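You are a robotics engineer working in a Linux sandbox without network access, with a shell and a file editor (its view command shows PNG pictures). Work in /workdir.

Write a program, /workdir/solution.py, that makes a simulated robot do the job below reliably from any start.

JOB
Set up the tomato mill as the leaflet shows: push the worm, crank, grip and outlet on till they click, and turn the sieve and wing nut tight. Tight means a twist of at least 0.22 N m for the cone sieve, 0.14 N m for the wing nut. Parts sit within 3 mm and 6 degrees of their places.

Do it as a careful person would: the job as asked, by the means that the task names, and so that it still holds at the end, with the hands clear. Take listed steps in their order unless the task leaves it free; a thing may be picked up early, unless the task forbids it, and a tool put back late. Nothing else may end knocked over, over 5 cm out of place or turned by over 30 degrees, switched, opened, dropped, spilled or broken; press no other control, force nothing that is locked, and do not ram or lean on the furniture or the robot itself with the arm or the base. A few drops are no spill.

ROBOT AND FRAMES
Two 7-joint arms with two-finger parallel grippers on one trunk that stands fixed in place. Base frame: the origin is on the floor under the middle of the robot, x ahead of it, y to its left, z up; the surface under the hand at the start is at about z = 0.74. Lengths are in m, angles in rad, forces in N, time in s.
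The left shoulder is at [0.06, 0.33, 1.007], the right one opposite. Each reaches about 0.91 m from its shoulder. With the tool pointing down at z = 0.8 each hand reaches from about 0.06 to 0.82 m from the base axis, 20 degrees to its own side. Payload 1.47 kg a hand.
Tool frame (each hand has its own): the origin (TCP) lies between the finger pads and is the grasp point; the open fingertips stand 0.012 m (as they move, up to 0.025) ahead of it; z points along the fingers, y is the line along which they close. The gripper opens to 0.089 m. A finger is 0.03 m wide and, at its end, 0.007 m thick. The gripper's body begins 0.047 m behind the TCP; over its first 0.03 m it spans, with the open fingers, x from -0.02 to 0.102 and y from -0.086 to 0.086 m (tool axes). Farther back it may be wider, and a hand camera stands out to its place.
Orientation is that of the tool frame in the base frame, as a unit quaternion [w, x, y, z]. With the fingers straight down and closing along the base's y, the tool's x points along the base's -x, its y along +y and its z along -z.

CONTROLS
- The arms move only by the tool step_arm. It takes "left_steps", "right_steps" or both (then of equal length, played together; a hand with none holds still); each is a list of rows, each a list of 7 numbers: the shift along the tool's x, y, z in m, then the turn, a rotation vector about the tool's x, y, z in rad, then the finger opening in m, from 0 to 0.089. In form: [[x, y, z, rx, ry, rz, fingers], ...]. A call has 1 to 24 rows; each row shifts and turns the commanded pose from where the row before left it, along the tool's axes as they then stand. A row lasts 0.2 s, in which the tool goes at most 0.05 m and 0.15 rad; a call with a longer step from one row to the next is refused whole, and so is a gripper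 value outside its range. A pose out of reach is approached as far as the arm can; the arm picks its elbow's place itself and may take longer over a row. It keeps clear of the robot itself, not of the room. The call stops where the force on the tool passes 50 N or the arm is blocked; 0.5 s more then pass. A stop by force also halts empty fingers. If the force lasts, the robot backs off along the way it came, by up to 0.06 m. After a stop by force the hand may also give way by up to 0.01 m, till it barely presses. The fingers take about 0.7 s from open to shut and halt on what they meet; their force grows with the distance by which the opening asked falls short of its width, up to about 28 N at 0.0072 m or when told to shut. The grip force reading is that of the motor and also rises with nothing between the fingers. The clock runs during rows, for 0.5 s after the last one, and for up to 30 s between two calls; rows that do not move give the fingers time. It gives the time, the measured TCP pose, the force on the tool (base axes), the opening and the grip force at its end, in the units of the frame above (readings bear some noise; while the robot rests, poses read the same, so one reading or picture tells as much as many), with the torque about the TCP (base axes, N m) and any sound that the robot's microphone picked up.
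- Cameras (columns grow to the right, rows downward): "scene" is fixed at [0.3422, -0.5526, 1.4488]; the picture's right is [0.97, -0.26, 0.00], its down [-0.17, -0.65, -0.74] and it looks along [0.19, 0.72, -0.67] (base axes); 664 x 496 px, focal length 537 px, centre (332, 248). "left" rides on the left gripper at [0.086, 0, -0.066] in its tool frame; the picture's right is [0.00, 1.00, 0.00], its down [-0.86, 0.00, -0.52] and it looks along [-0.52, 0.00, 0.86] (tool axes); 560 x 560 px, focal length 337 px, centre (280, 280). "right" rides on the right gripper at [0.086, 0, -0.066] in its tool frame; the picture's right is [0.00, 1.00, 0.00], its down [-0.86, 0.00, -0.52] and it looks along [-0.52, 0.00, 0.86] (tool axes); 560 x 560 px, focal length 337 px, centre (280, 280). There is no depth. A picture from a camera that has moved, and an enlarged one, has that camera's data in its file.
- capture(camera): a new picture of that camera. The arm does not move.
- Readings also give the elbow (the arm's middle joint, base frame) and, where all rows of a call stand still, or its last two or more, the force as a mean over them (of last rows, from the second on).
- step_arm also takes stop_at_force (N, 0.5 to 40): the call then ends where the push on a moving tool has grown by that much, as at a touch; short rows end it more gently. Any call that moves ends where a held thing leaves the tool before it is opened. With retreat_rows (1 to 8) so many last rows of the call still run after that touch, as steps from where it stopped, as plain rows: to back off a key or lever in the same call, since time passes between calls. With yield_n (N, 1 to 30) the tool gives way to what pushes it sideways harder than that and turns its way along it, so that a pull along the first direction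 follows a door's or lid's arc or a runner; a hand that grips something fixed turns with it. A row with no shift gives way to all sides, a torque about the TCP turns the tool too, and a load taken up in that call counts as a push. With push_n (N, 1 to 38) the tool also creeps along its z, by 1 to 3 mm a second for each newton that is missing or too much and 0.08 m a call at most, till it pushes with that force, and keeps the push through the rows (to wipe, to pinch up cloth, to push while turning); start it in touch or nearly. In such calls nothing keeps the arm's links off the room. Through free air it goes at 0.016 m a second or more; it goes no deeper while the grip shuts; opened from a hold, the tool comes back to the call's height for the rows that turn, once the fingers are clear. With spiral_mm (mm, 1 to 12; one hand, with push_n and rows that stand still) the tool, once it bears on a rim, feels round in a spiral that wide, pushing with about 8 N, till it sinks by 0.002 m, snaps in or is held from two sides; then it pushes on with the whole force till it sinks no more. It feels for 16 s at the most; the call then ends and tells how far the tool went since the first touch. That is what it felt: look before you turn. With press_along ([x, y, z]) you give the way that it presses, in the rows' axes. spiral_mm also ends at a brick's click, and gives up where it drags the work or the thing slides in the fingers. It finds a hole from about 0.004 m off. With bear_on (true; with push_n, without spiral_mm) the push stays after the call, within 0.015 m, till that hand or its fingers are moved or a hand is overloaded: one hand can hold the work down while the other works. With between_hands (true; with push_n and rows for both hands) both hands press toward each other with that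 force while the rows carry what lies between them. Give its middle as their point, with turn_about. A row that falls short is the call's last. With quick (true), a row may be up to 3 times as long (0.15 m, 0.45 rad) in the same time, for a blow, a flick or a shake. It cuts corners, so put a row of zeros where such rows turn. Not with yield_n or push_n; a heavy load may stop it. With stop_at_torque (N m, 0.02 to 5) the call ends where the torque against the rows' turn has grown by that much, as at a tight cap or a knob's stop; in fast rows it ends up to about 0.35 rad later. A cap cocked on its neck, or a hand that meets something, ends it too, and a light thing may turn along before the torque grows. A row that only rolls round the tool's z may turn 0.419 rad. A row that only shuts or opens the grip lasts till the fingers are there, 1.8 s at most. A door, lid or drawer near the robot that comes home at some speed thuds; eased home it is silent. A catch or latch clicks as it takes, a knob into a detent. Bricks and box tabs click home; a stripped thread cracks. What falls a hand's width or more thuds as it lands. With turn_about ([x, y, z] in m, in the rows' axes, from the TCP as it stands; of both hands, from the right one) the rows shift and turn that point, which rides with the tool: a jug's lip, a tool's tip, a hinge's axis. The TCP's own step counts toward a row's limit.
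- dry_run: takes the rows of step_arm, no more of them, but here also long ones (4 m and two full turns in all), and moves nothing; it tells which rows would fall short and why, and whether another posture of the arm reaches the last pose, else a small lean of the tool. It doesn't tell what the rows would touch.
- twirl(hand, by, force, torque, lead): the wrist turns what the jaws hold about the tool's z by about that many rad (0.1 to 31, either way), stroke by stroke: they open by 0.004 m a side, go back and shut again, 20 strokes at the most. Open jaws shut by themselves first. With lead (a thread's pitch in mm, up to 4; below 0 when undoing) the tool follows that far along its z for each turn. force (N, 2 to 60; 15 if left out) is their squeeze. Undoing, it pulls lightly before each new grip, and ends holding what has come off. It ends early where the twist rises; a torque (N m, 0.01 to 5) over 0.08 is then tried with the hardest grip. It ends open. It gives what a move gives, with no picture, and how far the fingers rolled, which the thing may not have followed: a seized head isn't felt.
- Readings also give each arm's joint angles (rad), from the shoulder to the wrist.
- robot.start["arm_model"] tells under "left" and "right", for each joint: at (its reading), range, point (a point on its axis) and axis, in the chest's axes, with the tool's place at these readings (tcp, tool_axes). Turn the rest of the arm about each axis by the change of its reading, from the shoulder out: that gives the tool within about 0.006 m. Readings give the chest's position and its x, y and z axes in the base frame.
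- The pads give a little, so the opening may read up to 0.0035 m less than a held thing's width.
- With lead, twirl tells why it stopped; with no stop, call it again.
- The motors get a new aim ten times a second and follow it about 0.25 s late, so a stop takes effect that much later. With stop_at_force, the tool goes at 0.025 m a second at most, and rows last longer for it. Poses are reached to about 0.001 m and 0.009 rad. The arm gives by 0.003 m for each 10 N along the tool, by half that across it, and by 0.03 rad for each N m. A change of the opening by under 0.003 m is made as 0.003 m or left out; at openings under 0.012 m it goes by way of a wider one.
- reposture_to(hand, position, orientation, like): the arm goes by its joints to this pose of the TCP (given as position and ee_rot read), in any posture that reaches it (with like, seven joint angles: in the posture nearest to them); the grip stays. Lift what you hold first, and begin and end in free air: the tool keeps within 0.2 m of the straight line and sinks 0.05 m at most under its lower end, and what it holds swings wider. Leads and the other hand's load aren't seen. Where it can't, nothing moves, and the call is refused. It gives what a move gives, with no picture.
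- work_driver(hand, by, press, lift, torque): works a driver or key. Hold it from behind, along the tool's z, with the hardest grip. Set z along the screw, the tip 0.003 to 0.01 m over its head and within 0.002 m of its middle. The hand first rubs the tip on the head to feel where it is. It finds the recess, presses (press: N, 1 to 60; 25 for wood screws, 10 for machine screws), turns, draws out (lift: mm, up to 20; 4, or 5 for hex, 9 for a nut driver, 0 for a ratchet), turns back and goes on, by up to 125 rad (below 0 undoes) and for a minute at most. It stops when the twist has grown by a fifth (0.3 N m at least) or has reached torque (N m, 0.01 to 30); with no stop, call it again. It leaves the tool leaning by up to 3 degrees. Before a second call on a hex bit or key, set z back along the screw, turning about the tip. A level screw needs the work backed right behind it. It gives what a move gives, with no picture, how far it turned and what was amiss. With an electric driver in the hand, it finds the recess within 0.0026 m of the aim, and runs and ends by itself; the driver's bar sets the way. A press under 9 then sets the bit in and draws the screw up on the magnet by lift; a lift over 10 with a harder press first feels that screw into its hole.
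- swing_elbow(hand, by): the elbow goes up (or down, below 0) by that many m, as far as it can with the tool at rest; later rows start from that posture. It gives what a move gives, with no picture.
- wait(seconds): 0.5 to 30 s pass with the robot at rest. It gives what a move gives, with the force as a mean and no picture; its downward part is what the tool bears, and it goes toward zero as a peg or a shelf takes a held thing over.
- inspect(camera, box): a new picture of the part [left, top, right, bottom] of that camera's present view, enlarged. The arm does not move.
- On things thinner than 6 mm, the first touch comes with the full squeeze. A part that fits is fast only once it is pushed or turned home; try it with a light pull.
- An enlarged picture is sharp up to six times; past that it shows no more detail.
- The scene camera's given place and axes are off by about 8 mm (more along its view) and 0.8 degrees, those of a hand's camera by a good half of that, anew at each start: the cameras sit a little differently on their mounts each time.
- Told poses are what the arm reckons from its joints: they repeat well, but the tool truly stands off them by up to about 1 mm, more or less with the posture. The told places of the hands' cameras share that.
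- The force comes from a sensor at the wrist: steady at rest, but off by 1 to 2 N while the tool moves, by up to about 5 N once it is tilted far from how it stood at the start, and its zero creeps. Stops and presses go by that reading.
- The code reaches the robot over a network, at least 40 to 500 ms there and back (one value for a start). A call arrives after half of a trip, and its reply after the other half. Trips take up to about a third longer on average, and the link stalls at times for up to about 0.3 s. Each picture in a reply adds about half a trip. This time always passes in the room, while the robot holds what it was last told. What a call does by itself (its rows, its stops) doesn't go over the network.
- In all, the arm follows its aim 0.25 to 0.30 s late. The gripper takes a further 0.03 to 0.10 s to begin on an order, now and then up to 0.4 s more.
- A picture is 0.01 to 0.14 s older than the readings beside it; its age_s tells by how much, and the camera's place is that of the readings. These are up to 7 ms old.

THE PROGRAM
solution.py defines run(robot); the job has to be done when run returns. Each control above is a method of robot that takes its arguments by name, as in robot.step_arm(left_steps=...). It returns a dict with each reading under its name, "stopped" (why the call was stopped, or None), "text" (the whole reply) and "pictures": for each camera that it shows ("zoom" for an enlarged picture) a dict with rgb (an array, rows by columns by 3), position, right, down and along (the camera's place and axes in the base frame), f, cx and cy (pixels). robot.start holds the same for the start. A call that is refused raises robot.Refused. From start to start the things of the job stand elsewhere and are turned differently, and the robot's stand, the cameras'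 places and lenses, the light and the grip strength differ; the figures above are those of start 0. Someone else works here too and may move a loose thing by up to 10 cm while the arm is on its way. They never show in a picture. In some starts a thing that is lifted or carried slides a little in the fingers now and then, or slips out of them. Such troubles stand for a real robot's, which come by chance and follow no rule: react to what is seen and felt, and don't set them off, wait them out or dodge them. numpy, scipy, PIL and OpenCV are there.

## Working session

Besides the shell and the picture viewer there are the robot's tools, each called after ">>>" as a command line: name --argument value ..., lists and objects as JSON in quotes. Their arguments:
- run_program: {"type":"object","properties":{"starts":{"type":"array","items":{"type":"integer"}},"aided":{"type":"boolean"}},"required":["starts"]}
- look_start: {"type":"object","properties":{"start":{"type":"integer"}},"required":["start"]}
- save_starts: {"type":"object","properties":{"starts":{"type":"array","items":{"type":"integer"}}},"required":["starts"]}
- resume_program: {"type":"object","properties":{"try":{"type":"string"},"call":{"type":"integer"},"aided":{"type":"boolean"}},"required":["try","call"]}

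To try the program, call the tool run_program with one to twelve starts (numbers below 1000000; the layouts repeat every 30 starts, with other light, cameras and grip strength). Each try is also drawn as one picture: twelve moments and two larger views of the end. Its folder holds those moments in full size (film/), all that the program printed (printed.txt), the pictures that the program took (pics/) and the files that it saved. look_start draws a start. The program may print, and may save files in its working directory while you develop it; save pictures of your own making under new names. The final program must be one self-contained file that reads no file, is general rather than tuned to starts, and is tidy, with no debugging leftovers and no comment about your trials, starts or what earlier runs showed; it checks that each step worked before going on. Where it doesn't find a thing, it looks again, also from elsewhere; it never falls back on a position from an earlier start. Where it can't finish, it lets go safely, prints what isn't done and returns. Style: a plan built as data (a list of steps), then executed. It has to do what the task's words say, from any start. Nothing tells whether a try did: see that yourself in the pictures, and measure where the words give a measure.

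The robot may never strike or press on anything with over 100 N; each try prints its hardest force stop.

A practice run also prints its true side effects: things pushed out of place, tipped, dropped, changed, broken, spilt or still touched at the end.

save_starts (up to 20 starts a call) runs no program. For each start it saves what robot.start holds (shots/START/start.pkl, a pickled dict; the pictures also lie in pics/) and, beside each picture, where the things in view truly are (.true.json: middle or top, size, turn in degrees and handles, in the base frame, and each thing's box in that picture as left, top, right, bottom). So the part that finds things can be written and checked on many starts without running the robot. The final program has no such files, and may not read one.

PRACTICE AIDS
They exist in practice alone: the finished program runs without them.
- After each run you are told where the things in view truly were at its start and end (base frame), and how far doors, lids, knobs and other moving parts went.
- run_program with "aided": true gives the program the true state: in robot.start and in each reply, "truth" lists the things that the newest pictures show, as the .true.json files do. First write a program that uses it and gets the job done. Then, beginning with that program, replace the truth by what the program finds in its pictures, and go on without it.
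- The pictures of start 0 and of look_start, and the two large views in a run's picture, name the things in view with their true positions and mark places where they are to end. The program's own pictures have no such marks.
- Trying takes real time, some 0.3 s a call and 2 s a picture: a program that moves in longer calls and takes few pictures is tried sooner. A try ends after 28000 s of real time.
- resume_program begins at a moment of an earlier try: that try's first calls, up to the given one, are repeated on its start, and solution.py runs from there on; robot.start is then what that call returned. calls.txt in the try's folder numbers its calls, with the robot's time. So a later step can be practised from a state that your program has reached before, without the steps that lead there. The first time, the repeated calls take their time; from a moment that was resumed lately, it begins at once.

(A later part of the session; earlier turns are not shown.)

View /workdir/v/m1.png

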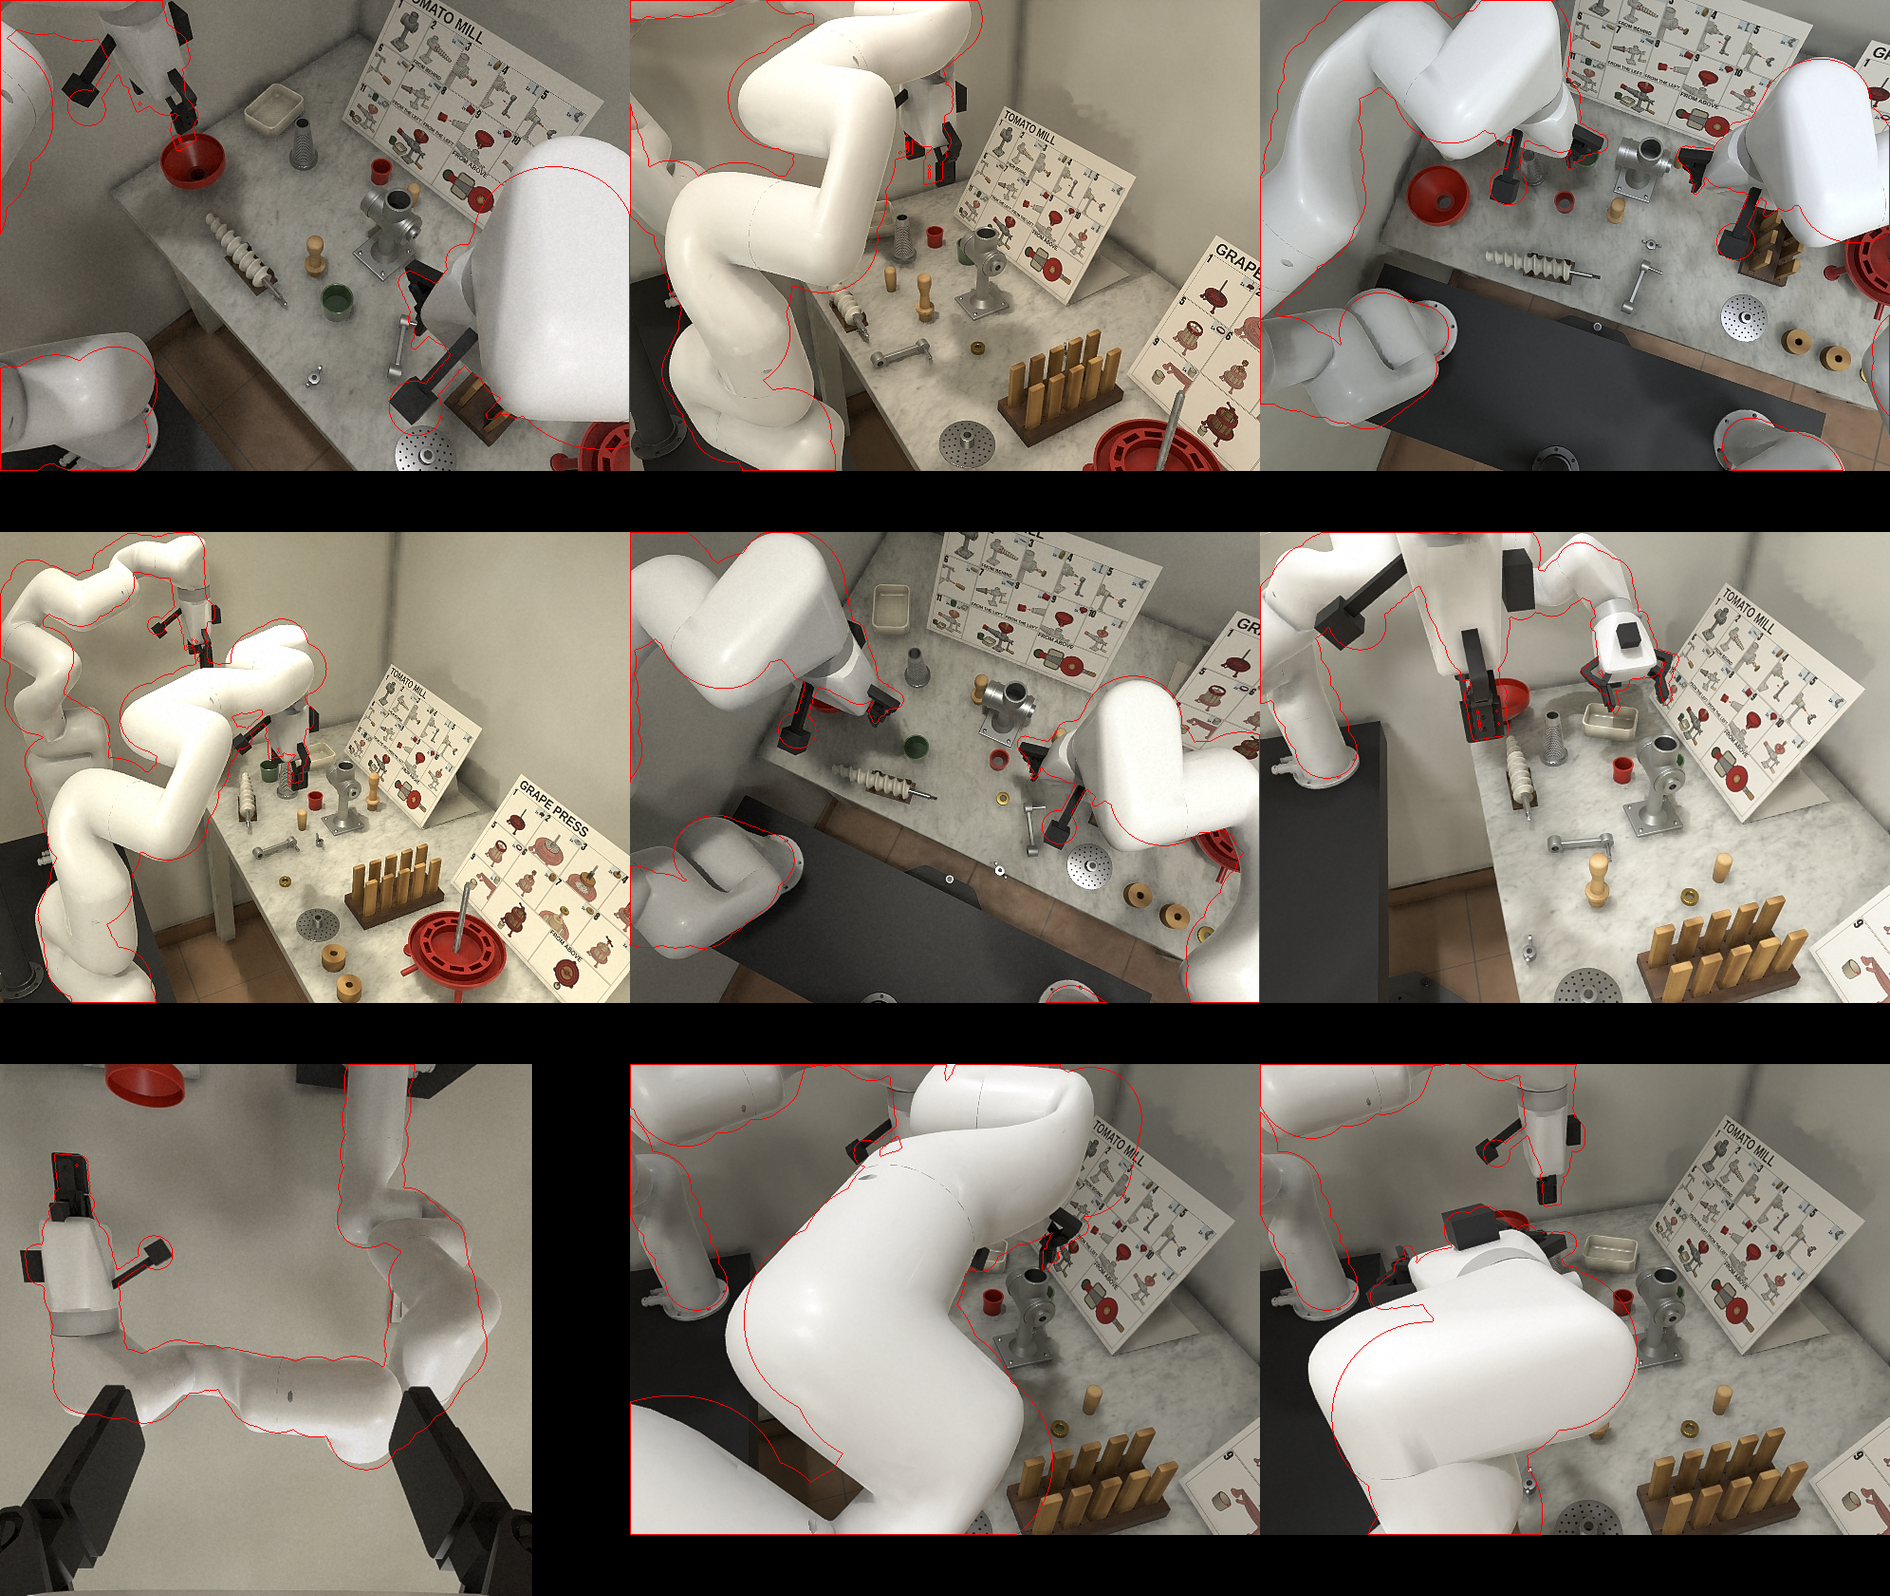

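```bash
cd /workdir && ls && wc -l src/* && cat src/00_head.py src/10_frames.py src/20_shapes.py
```

```text
armv.py
ba.py
d1.py
d2.py
d3.py
dev.py
dims.py
e1.py
kin.py
lib0.py
mont.py
ortho.py
pics
prof.py
runs
shots
solution.py
src
start0
surv.pkl
v
   10 src/00_head.py
   69 src/10_frames.py
  103 src/20_shapes.py
  122 src/30_fit.py
   58 src/40_chain.py
   44 src/42_body.py
  406 total
"""Sets up the tomato mill in the order of its leaflet."""
import functools
import itertools
from dataclasses import dataclass, field

import cv2
import numpy as np
from scipy import ndimage
from scipy.spatial.transform import Rotation

# ---------------------------------------------------------------- frames

X, Y, Z = np.eye(3)
MM = 0.001
TABLE = 0.74
HANDS = ("left", "right")


def unit(v):
    v = np.asarray(v, float)
    return v / np.maximum(np.linalg.norm(v, axis=-1, keepdims=True), 1e-12)


def pose(position=(0, 0, 0), rotation=np.eye(3)):
    T = np.eye(4)
    T[:3, :3], T[:3, 3] = rotation, position
    return T


def shift(x=0.0, y=0.0, z=0.0):
    return pose((x, y, z))


def turn(vector):
    return pose(rotation=cv2.Rodrigues(np.array(vector, float))[0])


def aimed(position, z, x):
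    """The pose whose z axis is z and whose x axis lies nearest to x."""
    z = unit(z)
    y = unit(np.cross(z, x))
    return pose(position, np.column_stack([np.cross(y, z), y, z]))


def inverse(T):
    return pose(-T[:3, :3].T @ T[:3, 3], T[:3, :3].T)


def apply(T, points):
    return np.asarray(points, float) @ T[:3, :3].T + T[:3, 3]


def twist(six):
    """The pose made of a shift (first three numbers) and a rotation vector."""
    return pose(six[:3]) @ turn(six[3:])


def untwist(T):
    return np.r_[T[:3, 3], Rotation.from_matrix(T[:3, :3]).as_rotvec()]


def apart(A, B):
    """Distance and angle between two poses."""
    step = untwist(inverse(A) @ B)
    return np.linalg.norm(step[:3]), np.linalg.norm(step[3:])


def between(A, B, step, angle):
    """Poses on the straight way from A (left out) to B."""
    distance, turned = apart(A, B)
    count = int(max(1, np.ceil(distance / step), np.ceil(turned / angle)))
    whole = untwist(inverse(A) @ B)
    return [A @ twist(whole * k / count) for k in range(1, count + 1)]


def angle_of(a, b):
    return np.arccos(np.clip(unit(a) @ unit(b), -1, 1))


# ---------------------------------------------------------------- shapes

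def lathe(profile, place=np.eye(4), sides=40):
    """Rings of a turned solid from (radius, height) pairs in mm, counter-clockwise round its section."""
    radius, height = np.array(profile, float).T[:, :, None] * MM
    angle = np.arange(sides) * 2 * np.pi / sides
    return apply(place, np.stack([radius * np.cos(angle), radius * np.sin(angle), height + 0 * angle], -1))


def prism(outline, low, high, place=np.eye(4)):
    """Rings of a counter-clockwise outline in mm, drawn out between two heights."""
    outline = np.array(outline, float)
    middle = outline * 0 + outline.mean(0)
    levels = ((middle, low), (outline, low), (outline, high), (middle, high))
    return apply(place, MM * np.array([np.c_[ring, np.full(len(ring), z)] for ring, z in levels]))


def rounded(half_x, half_y, radius, steps=5):
    corners = []
    for quarter, (sx, sy) in enumerate(((1, 1), (-1, 1), (-1, -1), (1, -1))):
        for angle in (quarter + np.linspace(0, 1, steps)) * np.pi / 2:
            corners.append((sx * (half_x - radius) + radius * np.cos(angle),
                            sy * (half_y - radius) + radius * np.sin(angle)))
    return np.array(corners)


class Shape:
    """A mesh made of stacks of rings. It tells which of its edges a camera sees."""

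    def __init__(self, *solids):
        self.solids = solids
        edges, triangles = [], []
        for rings in solids:
            a, d = rings[:-1], rings[1:]
            b, c = np.roll(a, -1, 1), np.roll(d, -1, 1)
            normal = unit(np.cross(c - a, d - b) / MM ** 2)
            edges.append(np.stack([a, b, normal, np.roll(normal, 1, 0)], 2).reshape(-1, 4, 3))
            edges.append(np.stack([a, d, normal, np.roll(normal, 1, 1)], 2).reshape(-1, 4, 3))
            triangles += [np.stack(corners, 2).reshape(-1, 3, 3) for corners in ((a, b, c), (a, c, d))]
        edges, triangles = np.concatenate(edges), np.concatenate(triangles)
        edges = edges[np.linalg.norm(edges[:, 1] - edges[:, 0], axis=1) > 1e-7]
        self.start, self.end, self.side_a, self.side_b = edges.transpose(1, 0, 2)
        self.sharp = (self.side_a * self.side_b).sum(1) < 0.8
        normals = np.cross(triangles[:, 1] - triangles[:, 0], triangles[:, 2] - triangles[:, 0])
        area = np.linalg.norm(normals, axis=1) / 2
        real = area > 1e-12
        self.triangles, self.normals, self.areas = triangles[real], unit(normals[real]), area[real]
        self.corners = np.concatenate([rings.reshape(-1, 3) for rings in solids])
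        self.middle = (self.corners.min(0) + self.corners.max(0)) / 2
        self.radius = np.linalg.norm(self.corners - self.middle, axis=1).max()

    def front(self, T):
        """The triangles that face a camera, in the camera's frame; T is the shape's pose in it."""
        facing = ((inverse(T)[:3, 3] - self.triangles[:, 0]) * self.normals).sum(1) > 0
        return apply(T, self.triangles[facing])

    def outline(self, eye, count):
        """Points on the edges as seen from eye, hidden or not: edge, place on it, normal, is it a contour."""
        ray = unit((self.start + self.end) / 2 - eye)
        front_a, front_b = (self.side_a * ray).sum(1) < 0, (self.side_b * ray).sum(1) < 0
        contour = front_a != front_b
        across = np.cross(self.end - self.start, ray)
        length = np.linalg.norm(across, axis=1) * (contour | self.sharp & front_a)
        reached = np.cumsum(length)
        marks = (np.arange(count) + 0.5) * reached[-1] / count
        edge = np.searchsorted(reached, marks)
        outward = self.side_a[edge] + self.side_b[edge]
        outward -= ray[edge] * (outward * ray[edge]).sum(1, keepdims=True)
        across = across[edge] * np.where((across[edge] * outward).sum(1, keepdims=True) < 0, -1, 1)
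        normal = unit(np.where(self.sharp[edge, None], across, outward))
        return edge, 1 - (reached[edge] - marks) / length[edge], normal, contour[edge]

    def on_edges(self, edge, part):
        return self.start[edge] + part[:, None] * (self.end - self.start)[edge]

    def surface(self, spacing):
        """Points spread over the surface, and their normals."""
        reached = np.cumsum(self.areas)
        count = int(reached[-1] / spacing ** 2) + 1
        face = np.searchsorted(reached, (np.arange(count) + 0.5) * reached[-1] / count)
        weights = np.random.default_rng(0).dirichlet((1, 1, 1), count)
        return (self.triangles[face] * weights[:, :, None]).sum(1), self.normals[face]


def hidden(points, triangles, slack=1.2 * MM):
    """Which points lie behind one of the triangles; all in a camera's frame."""
    triangles = triangles[triangles[:, :, 2].min(1) > 0.01]
    spot = (points[:, :2] / points[:, 2:]).astype(np.float32)
    flat = (triangles[:, :, :2] / triangles[:, :, 2:]).astype(np.float32)
    low, high = flat.min(1), flat.max(1)
    point, face = np.nonzero((spot[:, :1] > low[:, 0]) & (spot[:, :1] < high[:, 0])
                             & (spot[:, 1:] > low[:, 1]) & (spot[:, 1:] < high[:, 1]))
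    arms = flat[face] - spot[point, None]
    first, second = np.roll(arms, -1, 1), np.roll(arms, -2, 1)
    share = first[..., 0] * second[..., 1] - first[..., 1] * second[..., 0]
    inside = (share > 0).all(1) | (share < 0).all(1)
    point, face, share = point[inside], face[inside], share[inside]
    depth = share.sum(1) / (share / triangles[face, :, 2]).sum(1)
    covered = np.zeros(len(points), bool)
    covered[point[depth < points[point, 2] - slack]] = True
    return covered
```

```bash
cd /workdir && cat src/30_fit.py src/40_chain.py src/42_body.py dev.py mont.py
```

```text
# ---------------------------------------------------------------- fitting shapes to pictures

class View:
    """A hand camera's picture with the pose and opening that its hand had."""

    def __init__(self, picture, hand, tool, gap):
        self.rgb, self.hand, self.tool, self.gap = np.asarray(picture["rgb"])[..., :3], hand, tool, gap
        self.f, self.centre = picture["f"], np.array([picture["cx"], picture["cy"]]) - 0.5
        self.size = np.array(self.rgb.shape[1::-1])
        self.slopes = {}

    def project(self, points):
        return points[..., :2] / np.maximum(points[..., 2:], 0.005) * self.f + self.centre

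    def shows(self, pixels, border=4):
        return ((pixels > border) & (pixels < self.size - 1 - border)).all(-1)

    def tones(self, blur):
        """Brightness, red against green and green against blue, as logarithms."""
        light = np.log(cv2.GaussianBlur(self.rgb.astype(np.float32), (0, 0), blur) + 25)
        return light @ np.array([[0.3, 1, 0], [0.5, -1, 1], [0.2, 0, -1]], np.float32)

    def slope(self, blur):
        """Each pixel's edge as a vector across it, in units of a just noticeable edge."""
        if blur not in self.slopes:
            tones = self.tones(blur)
            across, down = (cv2.Scharr(tones, -1, *order, scale=blur / 32) for order in ((1, 0), (0, 1)))
            lead = np.argmax(across ** 2 + down ** 2, -1)[..., None]
            slope = np.concatenate([np.take_along_axis(part, lead, -1) for part in (across, down)], -1)
            level = np.exp(tones[..., :1])
            slope *= level / cv2.GaussianBlur(level, (0, 0), 4 * blur)[..., None]
            self.slopes[blur] = slope / max(0.009, 2.5 * np.percentile(np.hypot(*slope[::4, ::4].T), 35))
        return self.slopes[blur]

    def edges_across(self, pixels, normals, reach):
        """Edges on the lines through the pixels along their normals: offsets and how clear each is."""
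        step = max(0.7, reach / 14)
        offsets = np.arange(-int(reach / step) - 2, int(reach / step) + 3) * step
        slope, sideways = self.slope(2 ** int(np.clip(np.log2(step) + 0.5, 0, 3))), normals[:, ::-1] * [-1, 1]
        mean = 0
        for aside in (-2, 0, 2):
            spots = (pixels + aside * max(step, 1) * sideways)[:, None] + offsets[:, None] * normals[:, None]
            mean = mean + cv2.remap(slope, spots.astype(np.float32), None, cv2.INTER_CUBIC) / 3
        strength = np.abs((mean * normals[:, None]).sum(-1))
        square_on = (strength ** 2 / ((mean ** 2).sum(-1) + 1e-9))[:, 1:-1]
        before, here, after = strength[:, :-2], strength[:, 1:-1], strength[:, 2:]
        peak = (here > before) & (here >= after)
        found = offsets[1:-1] + peak * 0.5 * step * (after - before) / np.maximum(2 * here - before - after, 1e-9)
        clear = peak * square_on ** 4 * here ** 2 / (here ** 2 + 1)
        return found, clear, np.sqrt(here / (here.max(1, keepdims=True) + 1e-9))


@dataclass
class Sight:
    """One shape in one picture. place gives its pose in the camera's frame for the numbers being fitted."""
    view: View
    shape: Shape
    place: object
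    cover: np.ndarray
    count: int = 500

    def trace(self, x):
        """The edge points that the picture shows: points on the shape, pixels, normals, contour flags."""
        T = self.place(x)
        edge, part, normals, contour = self.shape.outline(inverse(T)[:3, 3], self.count)
        points = self.shape.on_edges(edge, part)
        seen = apply(T, points)
        pixels = self.view.project(seen)
        keep = np.flatnonzero(self.view.shows(pixels) & (seen[:, 2] > 0.02))
        keep = keep[~hidden(seen[keep], np.concatenate([self.shape.front(T), self.cover]))]
        self.marks = edge[keep], part[keep]
        return points[keep], pixels[keep], unit((normals[keep] @ T[:3, :3].T)[:, :2]), contour[keep]

    def scale(self, x):
        """Pixels to the metre at the shape."""
        return self.view.f / max(apply(self.place(x), self.shape.middle)[2], 0.05)

    def support(self, x, tolerance=0.5 * MM):
        """For each edge point that should show, how well the picture bears it out (0 to 1)."""
        _, pixels, normals, _ = self.trace(x)
        if not len(pixels):
            return np.zeros(0)
        width = max(1.0, tolerance * self.scale(x))
        found, clear, _ = self.view.edges_across(pixels, normals, 2 * width)
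        return (clear * np.exp(-0.5 * (found / width) ** 2)).max(1)


def fit(sights, spread, reaches, x=None):
    """Moves the numbers x, each expected within its spread, till the shapes' edges lie on those pictured.

    Gives the numbers and the share of the edges that the pictures bear out.
    """
    spread = np.asarray(spread, float)
    x = np.zeros(len(spread)) if x is None else np.array(x, float)
    for reach in reaches:
        terms = []
        for sight in sights:
            points, pixels, normals, contour = sight.trace(x)
            if len(points) < 5:
                continue
            scale = sight.scale(x)
            moved = [sight.view.project(apply(sight.place(x + nudge), points)) for nudge in np.eye(len(x)) * 1e-6]
            J = ((np.array(moved) - pixels) * normals).sum(-1).T / 1e-6 * spread
            width = max(reach * MM * scale, 2.0)
            found, clear, rank = sight.view.edges_across(pixels, normals, width)
            trust = np.where(contour, 1.0, 0.5) / (1 + (0.4 * MM * scale) ** 2)
            terms.append((J, found, clear * rank, width, trust))
        step = np.zeros(len(x))
        for narrowing in np.geomspace(0.7, 0.25, 10):
            matrix, pull = np.eye(len(x)), -x / spread
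            for J, found, clear, width, trust in terms:
                near = clear * np.exp(-0.5 * ((found - (J @ step)[:, None]) / (narrowing * width)) ** 2)
                total = near.sum(1)
                weight = trust / (total + 0.3)
                matrix += J.T @ (J * (weight * total)[:, None])
                pull += J.T @ (weight * (near * found).sum(1))
            step = np.linalg.solve(matrix, pull)
        x += step * spread
    support = np.concatenate([sight.support(x) for sight in sights])
    return x, support.sum() / (len(support) + 10)


# ---------------------------------------------------------------- kinematics

class Chain:
    """One arm's kinematics, worked out for many postures at a time."""

    def __init__(self, model, chest):
        self.zero = np.array(model["at"])
        self.low, self.high = np.array(model["range"]).T
        self.points = apply(chest, model["point"])
        self.axes = unit(model["axis"]) @ chest[:3, :3].T
        self.tool = chest @ aimed(model["tcp"], model["tool_axes"][2], model["tool_axes"][0])
        self.cross = np.array([np.cross(np.eye(3), axis) for axis in self.axes])

    def links(self, q):
        """How each link has moved from the model's posture: postures by 7 by 4 by 4."""
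        angle = (np.atleast_2d(q) - self.zero)[:, :, None, None]
        R = np.eye(3) + np.sin(angle) * self.cross + (1 - np.cos(angle)) * (self.cross @ self.cross)
        T = np.zeros(R.shape[:2] + (4, 4))
        T[..., :3, :3], T[..., 3, 3] = R, 1
        T[..., :3, 3] = self.points - (R @ self.points[:, :, None])[..., 0]
        for joint in range(1, 7):
            T[:, joint] = T[:, joint - 1] @ T[:, joint]
        return T

    def tcp(self, q):
        return self.links(q)[:, 6] @ self.tool

    def jacobian(self, q):
        T = self.links(q)
        tool = T[:, 6] @ self.tool
        axes = (T[..., :3, :3] @ self.axes[:, :, None])[..., 0]
        points = (T[..., :3, :3] @ self.points[:, :, None])[..., 0] + T[..., :3, 3]
        columns = np.concatenate([np.cross(axes, tool[:, None, :3, 3] - points), 0.3 * axes], 2)
        return tool, columns.transpose(0, 2, 1)

    def solve(self, goal, q, rounds, room=None):
        """Draws postures toward the goal; with room, they keep that far inside the joints' ranges."""
        q = np.array(np.atleast_2d(q), float)
        for left in range(rounds, -1, -1):
            tool, J = self.jacobian(q)
            spin = Rotation.from_matrix(goal[..., :3, :3] @ tool[:, :3, :3].transpose(0, 2, 1)).as_rotvec()
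            error = np.concatenate([goal[..., :3, 3] - tool[:, :3, 3], 0.3 * spin], 1)
            size = np.linalg.norm(error, axis=1)
            if not left or size.max() < 1e-5:
                return q, size < 5e-4
            damping = (1e-6 + 0.05 * size ** 2)[:, None, None] * np.eye(6)
            Jt = J.transpose(0, 2, 1)
            step = (Jt @ np.linalg.solve(J @ Jt + damping, error[..., None]))[..., 0]
            q += step / np.maximum(1, np.abs(step).max(1, keepdims=True) / 0.6)
            if room is not None:
                q[:, ::2] = (q[:, ::2] + np.pi) % (2 * np.pi) - np.pi
                q[:, 1::2] = np.clip(q[:, 1::2], self.low[1::2] + room, self.high[1::2] - room)

    def room(self, q):
        """How far the postures are from the nearest end of a joint's range."""
        return np.minimum(q - self.low, self.high - q).min(-1)


# The left arm as strings of balls: link, then (x, y, z, radius) in mm from the shoulder with all joints
# at zero. The right arm is its mirror image.
ARM_BALLS = (
    (0, ((0, 0, -220, 56), (0, 0, 0, 56))),
    (1, ((0, -70, 0, 52), (0, -92, 85, 40), (0, -5, 185, 52))),
    (2, ((0, 0, 205, 50), (52, 0, 293, 54))),
    (3, ((52, 40, 293, 48), (52, 88, 293, 48), (-25, 90, 370, 44), (-25, 0, 385, 46), (-25, 0, 470, 43))),
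    (4, ((-25, 8, 490, 42), (-25, 88, 560, 30), (-25, 78, 635, 42))),
    (5, ((-25, 40, 635, 42), (-25, 0, 635, 44), (-101, 0, 640, 45), (-101, 0, 725, 39))),
)
OPEN = 0.089


def fingertip(gap):
    """How far the fingertips stand ahead of the TCP; they swing on 55 mm links."""
    return np.sqrt(0.055 ** 2 - (gap / 2 - 0.009) ** 2) - 0.03004


def beads(knots):
    """Balls in m, strung closely through the given (x, y, z, radius) knots in mm."""
    knots = np.array(knots, float)
    runs = [np.linspace(a, b, int(np.linalg.norm((b - a)[:3]) / min(a[3], b[3])) + 1, endpoint=False)
            for a, b in zip(knots, knots[1:])]
    return np.concatenate(runs + [knots[-1:]]) * MM


@functools.lru_cache(maxsize=None)
def hand_balls(gap):
    """The gripper at an opening, with its camera, as balls in the tool's frame."""
    y, z = gap / 2 / MM, fingertip(gap) / MM
    knee = np.interp(gap, (0, 0.04, OPEN), (45, 62, 80)), np.interp(gap, (0, 0.04, OPEN), (-46, -52, -70))
    strings = [((33, 0, -115, 7), (81, 0, -83, 7)), ((86, 0, -82, 21),)]
    for s in (1, -1):
        strings += [((x, s * (y + 3.5), z - 4, 4.2), (x, s * (y + 3.5), z - 38, 4.2)) for x in (-12, 12)]
        strings += [((-8, s * (y + 3.5), z - 4, 4), (8, s * (y + 3.5), z - 4, 4)),
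                    ((0, s * (y + 7.5), z - 15, 7.5), (0, s * (y + 7.5), z - 40, 7.5)),
                    ((-7, s * (y + 12), z - 48, 10), (7, s * (y + 12), z - 48, 10)),
                    ((0, s * (y + 14), z - 52, 11), (0, s * knee[0], knee[1], 11), (0, s * 40, -90, 11)),
                    ((0, s * 32, -67, 24), (0, s * 24, -100, 32), (0, s * 16, -135, 36)),
                    ((0, s * 10, -67, 23),), ((0, s * 42, -160, 14),),
                    ((-40, s * 9, -89, 15), (-40, s * 9, -107, 15))]
    return np.concatenate([beads(knots) for knots in strings])


import sys,glob,pickle,json,time,os
def load(ns,*pats):
    for p in pats:
        for f in sorted(glob.glob(f'/workdir/src/{p}*.py')): exec(compile(open(f).read(),f,'exec'),ns)
import sys
from PIL import Image
def mont(files, out, cols, scale=1.0, rot=0):
    ims=[Image.open(f).convert('RGB') for f in files]
    if rot: ims=[i.rotate(rot) for i in ims]
    w=int(max(i.width for i in ims)*scale); h=int(max(i.height for i in ims)*scale)
    rows=(len(ims)+cols-1)//cols
    M=Image.new('RGB',(w*cols,h*rows))
    for k,i in enumerate(ims):
        M.paste(i.resize((int(i.width*scale),int(i.height*scale)),Image.LANCZOS),((k%cols)*w,(k//cols)*h))
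    M.save(out)
if __name__=='__main__':
    mont(sys.argv[4:],sys.argv[1],int(sys.argv[2]),float(sys.argv[3]))
def marr(arrs,out,cols,scale=1.0,labels=None):
    from PIL import ImageDraw
    ims=[Image.fromarray(a) for a in arrs]
    w=int(max(i.width for i in ims)*scale); h=int(max(i.height for i in ims)*scale)
    rows=(len(ims)+cols-1)//cols
    M=Image.new('RGB',(w*cols,h*rows))
    for k,i in enumerate(ims):
        M.paste(i.resize((int(i.width*scale),int(i.height*scale)),Image.LANCZOS),((k%cols)*w,(k//cols)*h))
        if labels: ImageDraw.Draw(M).text(((k%cols)*w+3,(k//cols)*h+3),str(labels[k]),fill=(255,255,0),stroke_width=1,stroke_fill=(0,0,0),font_size=14)
    M.save(out)
```

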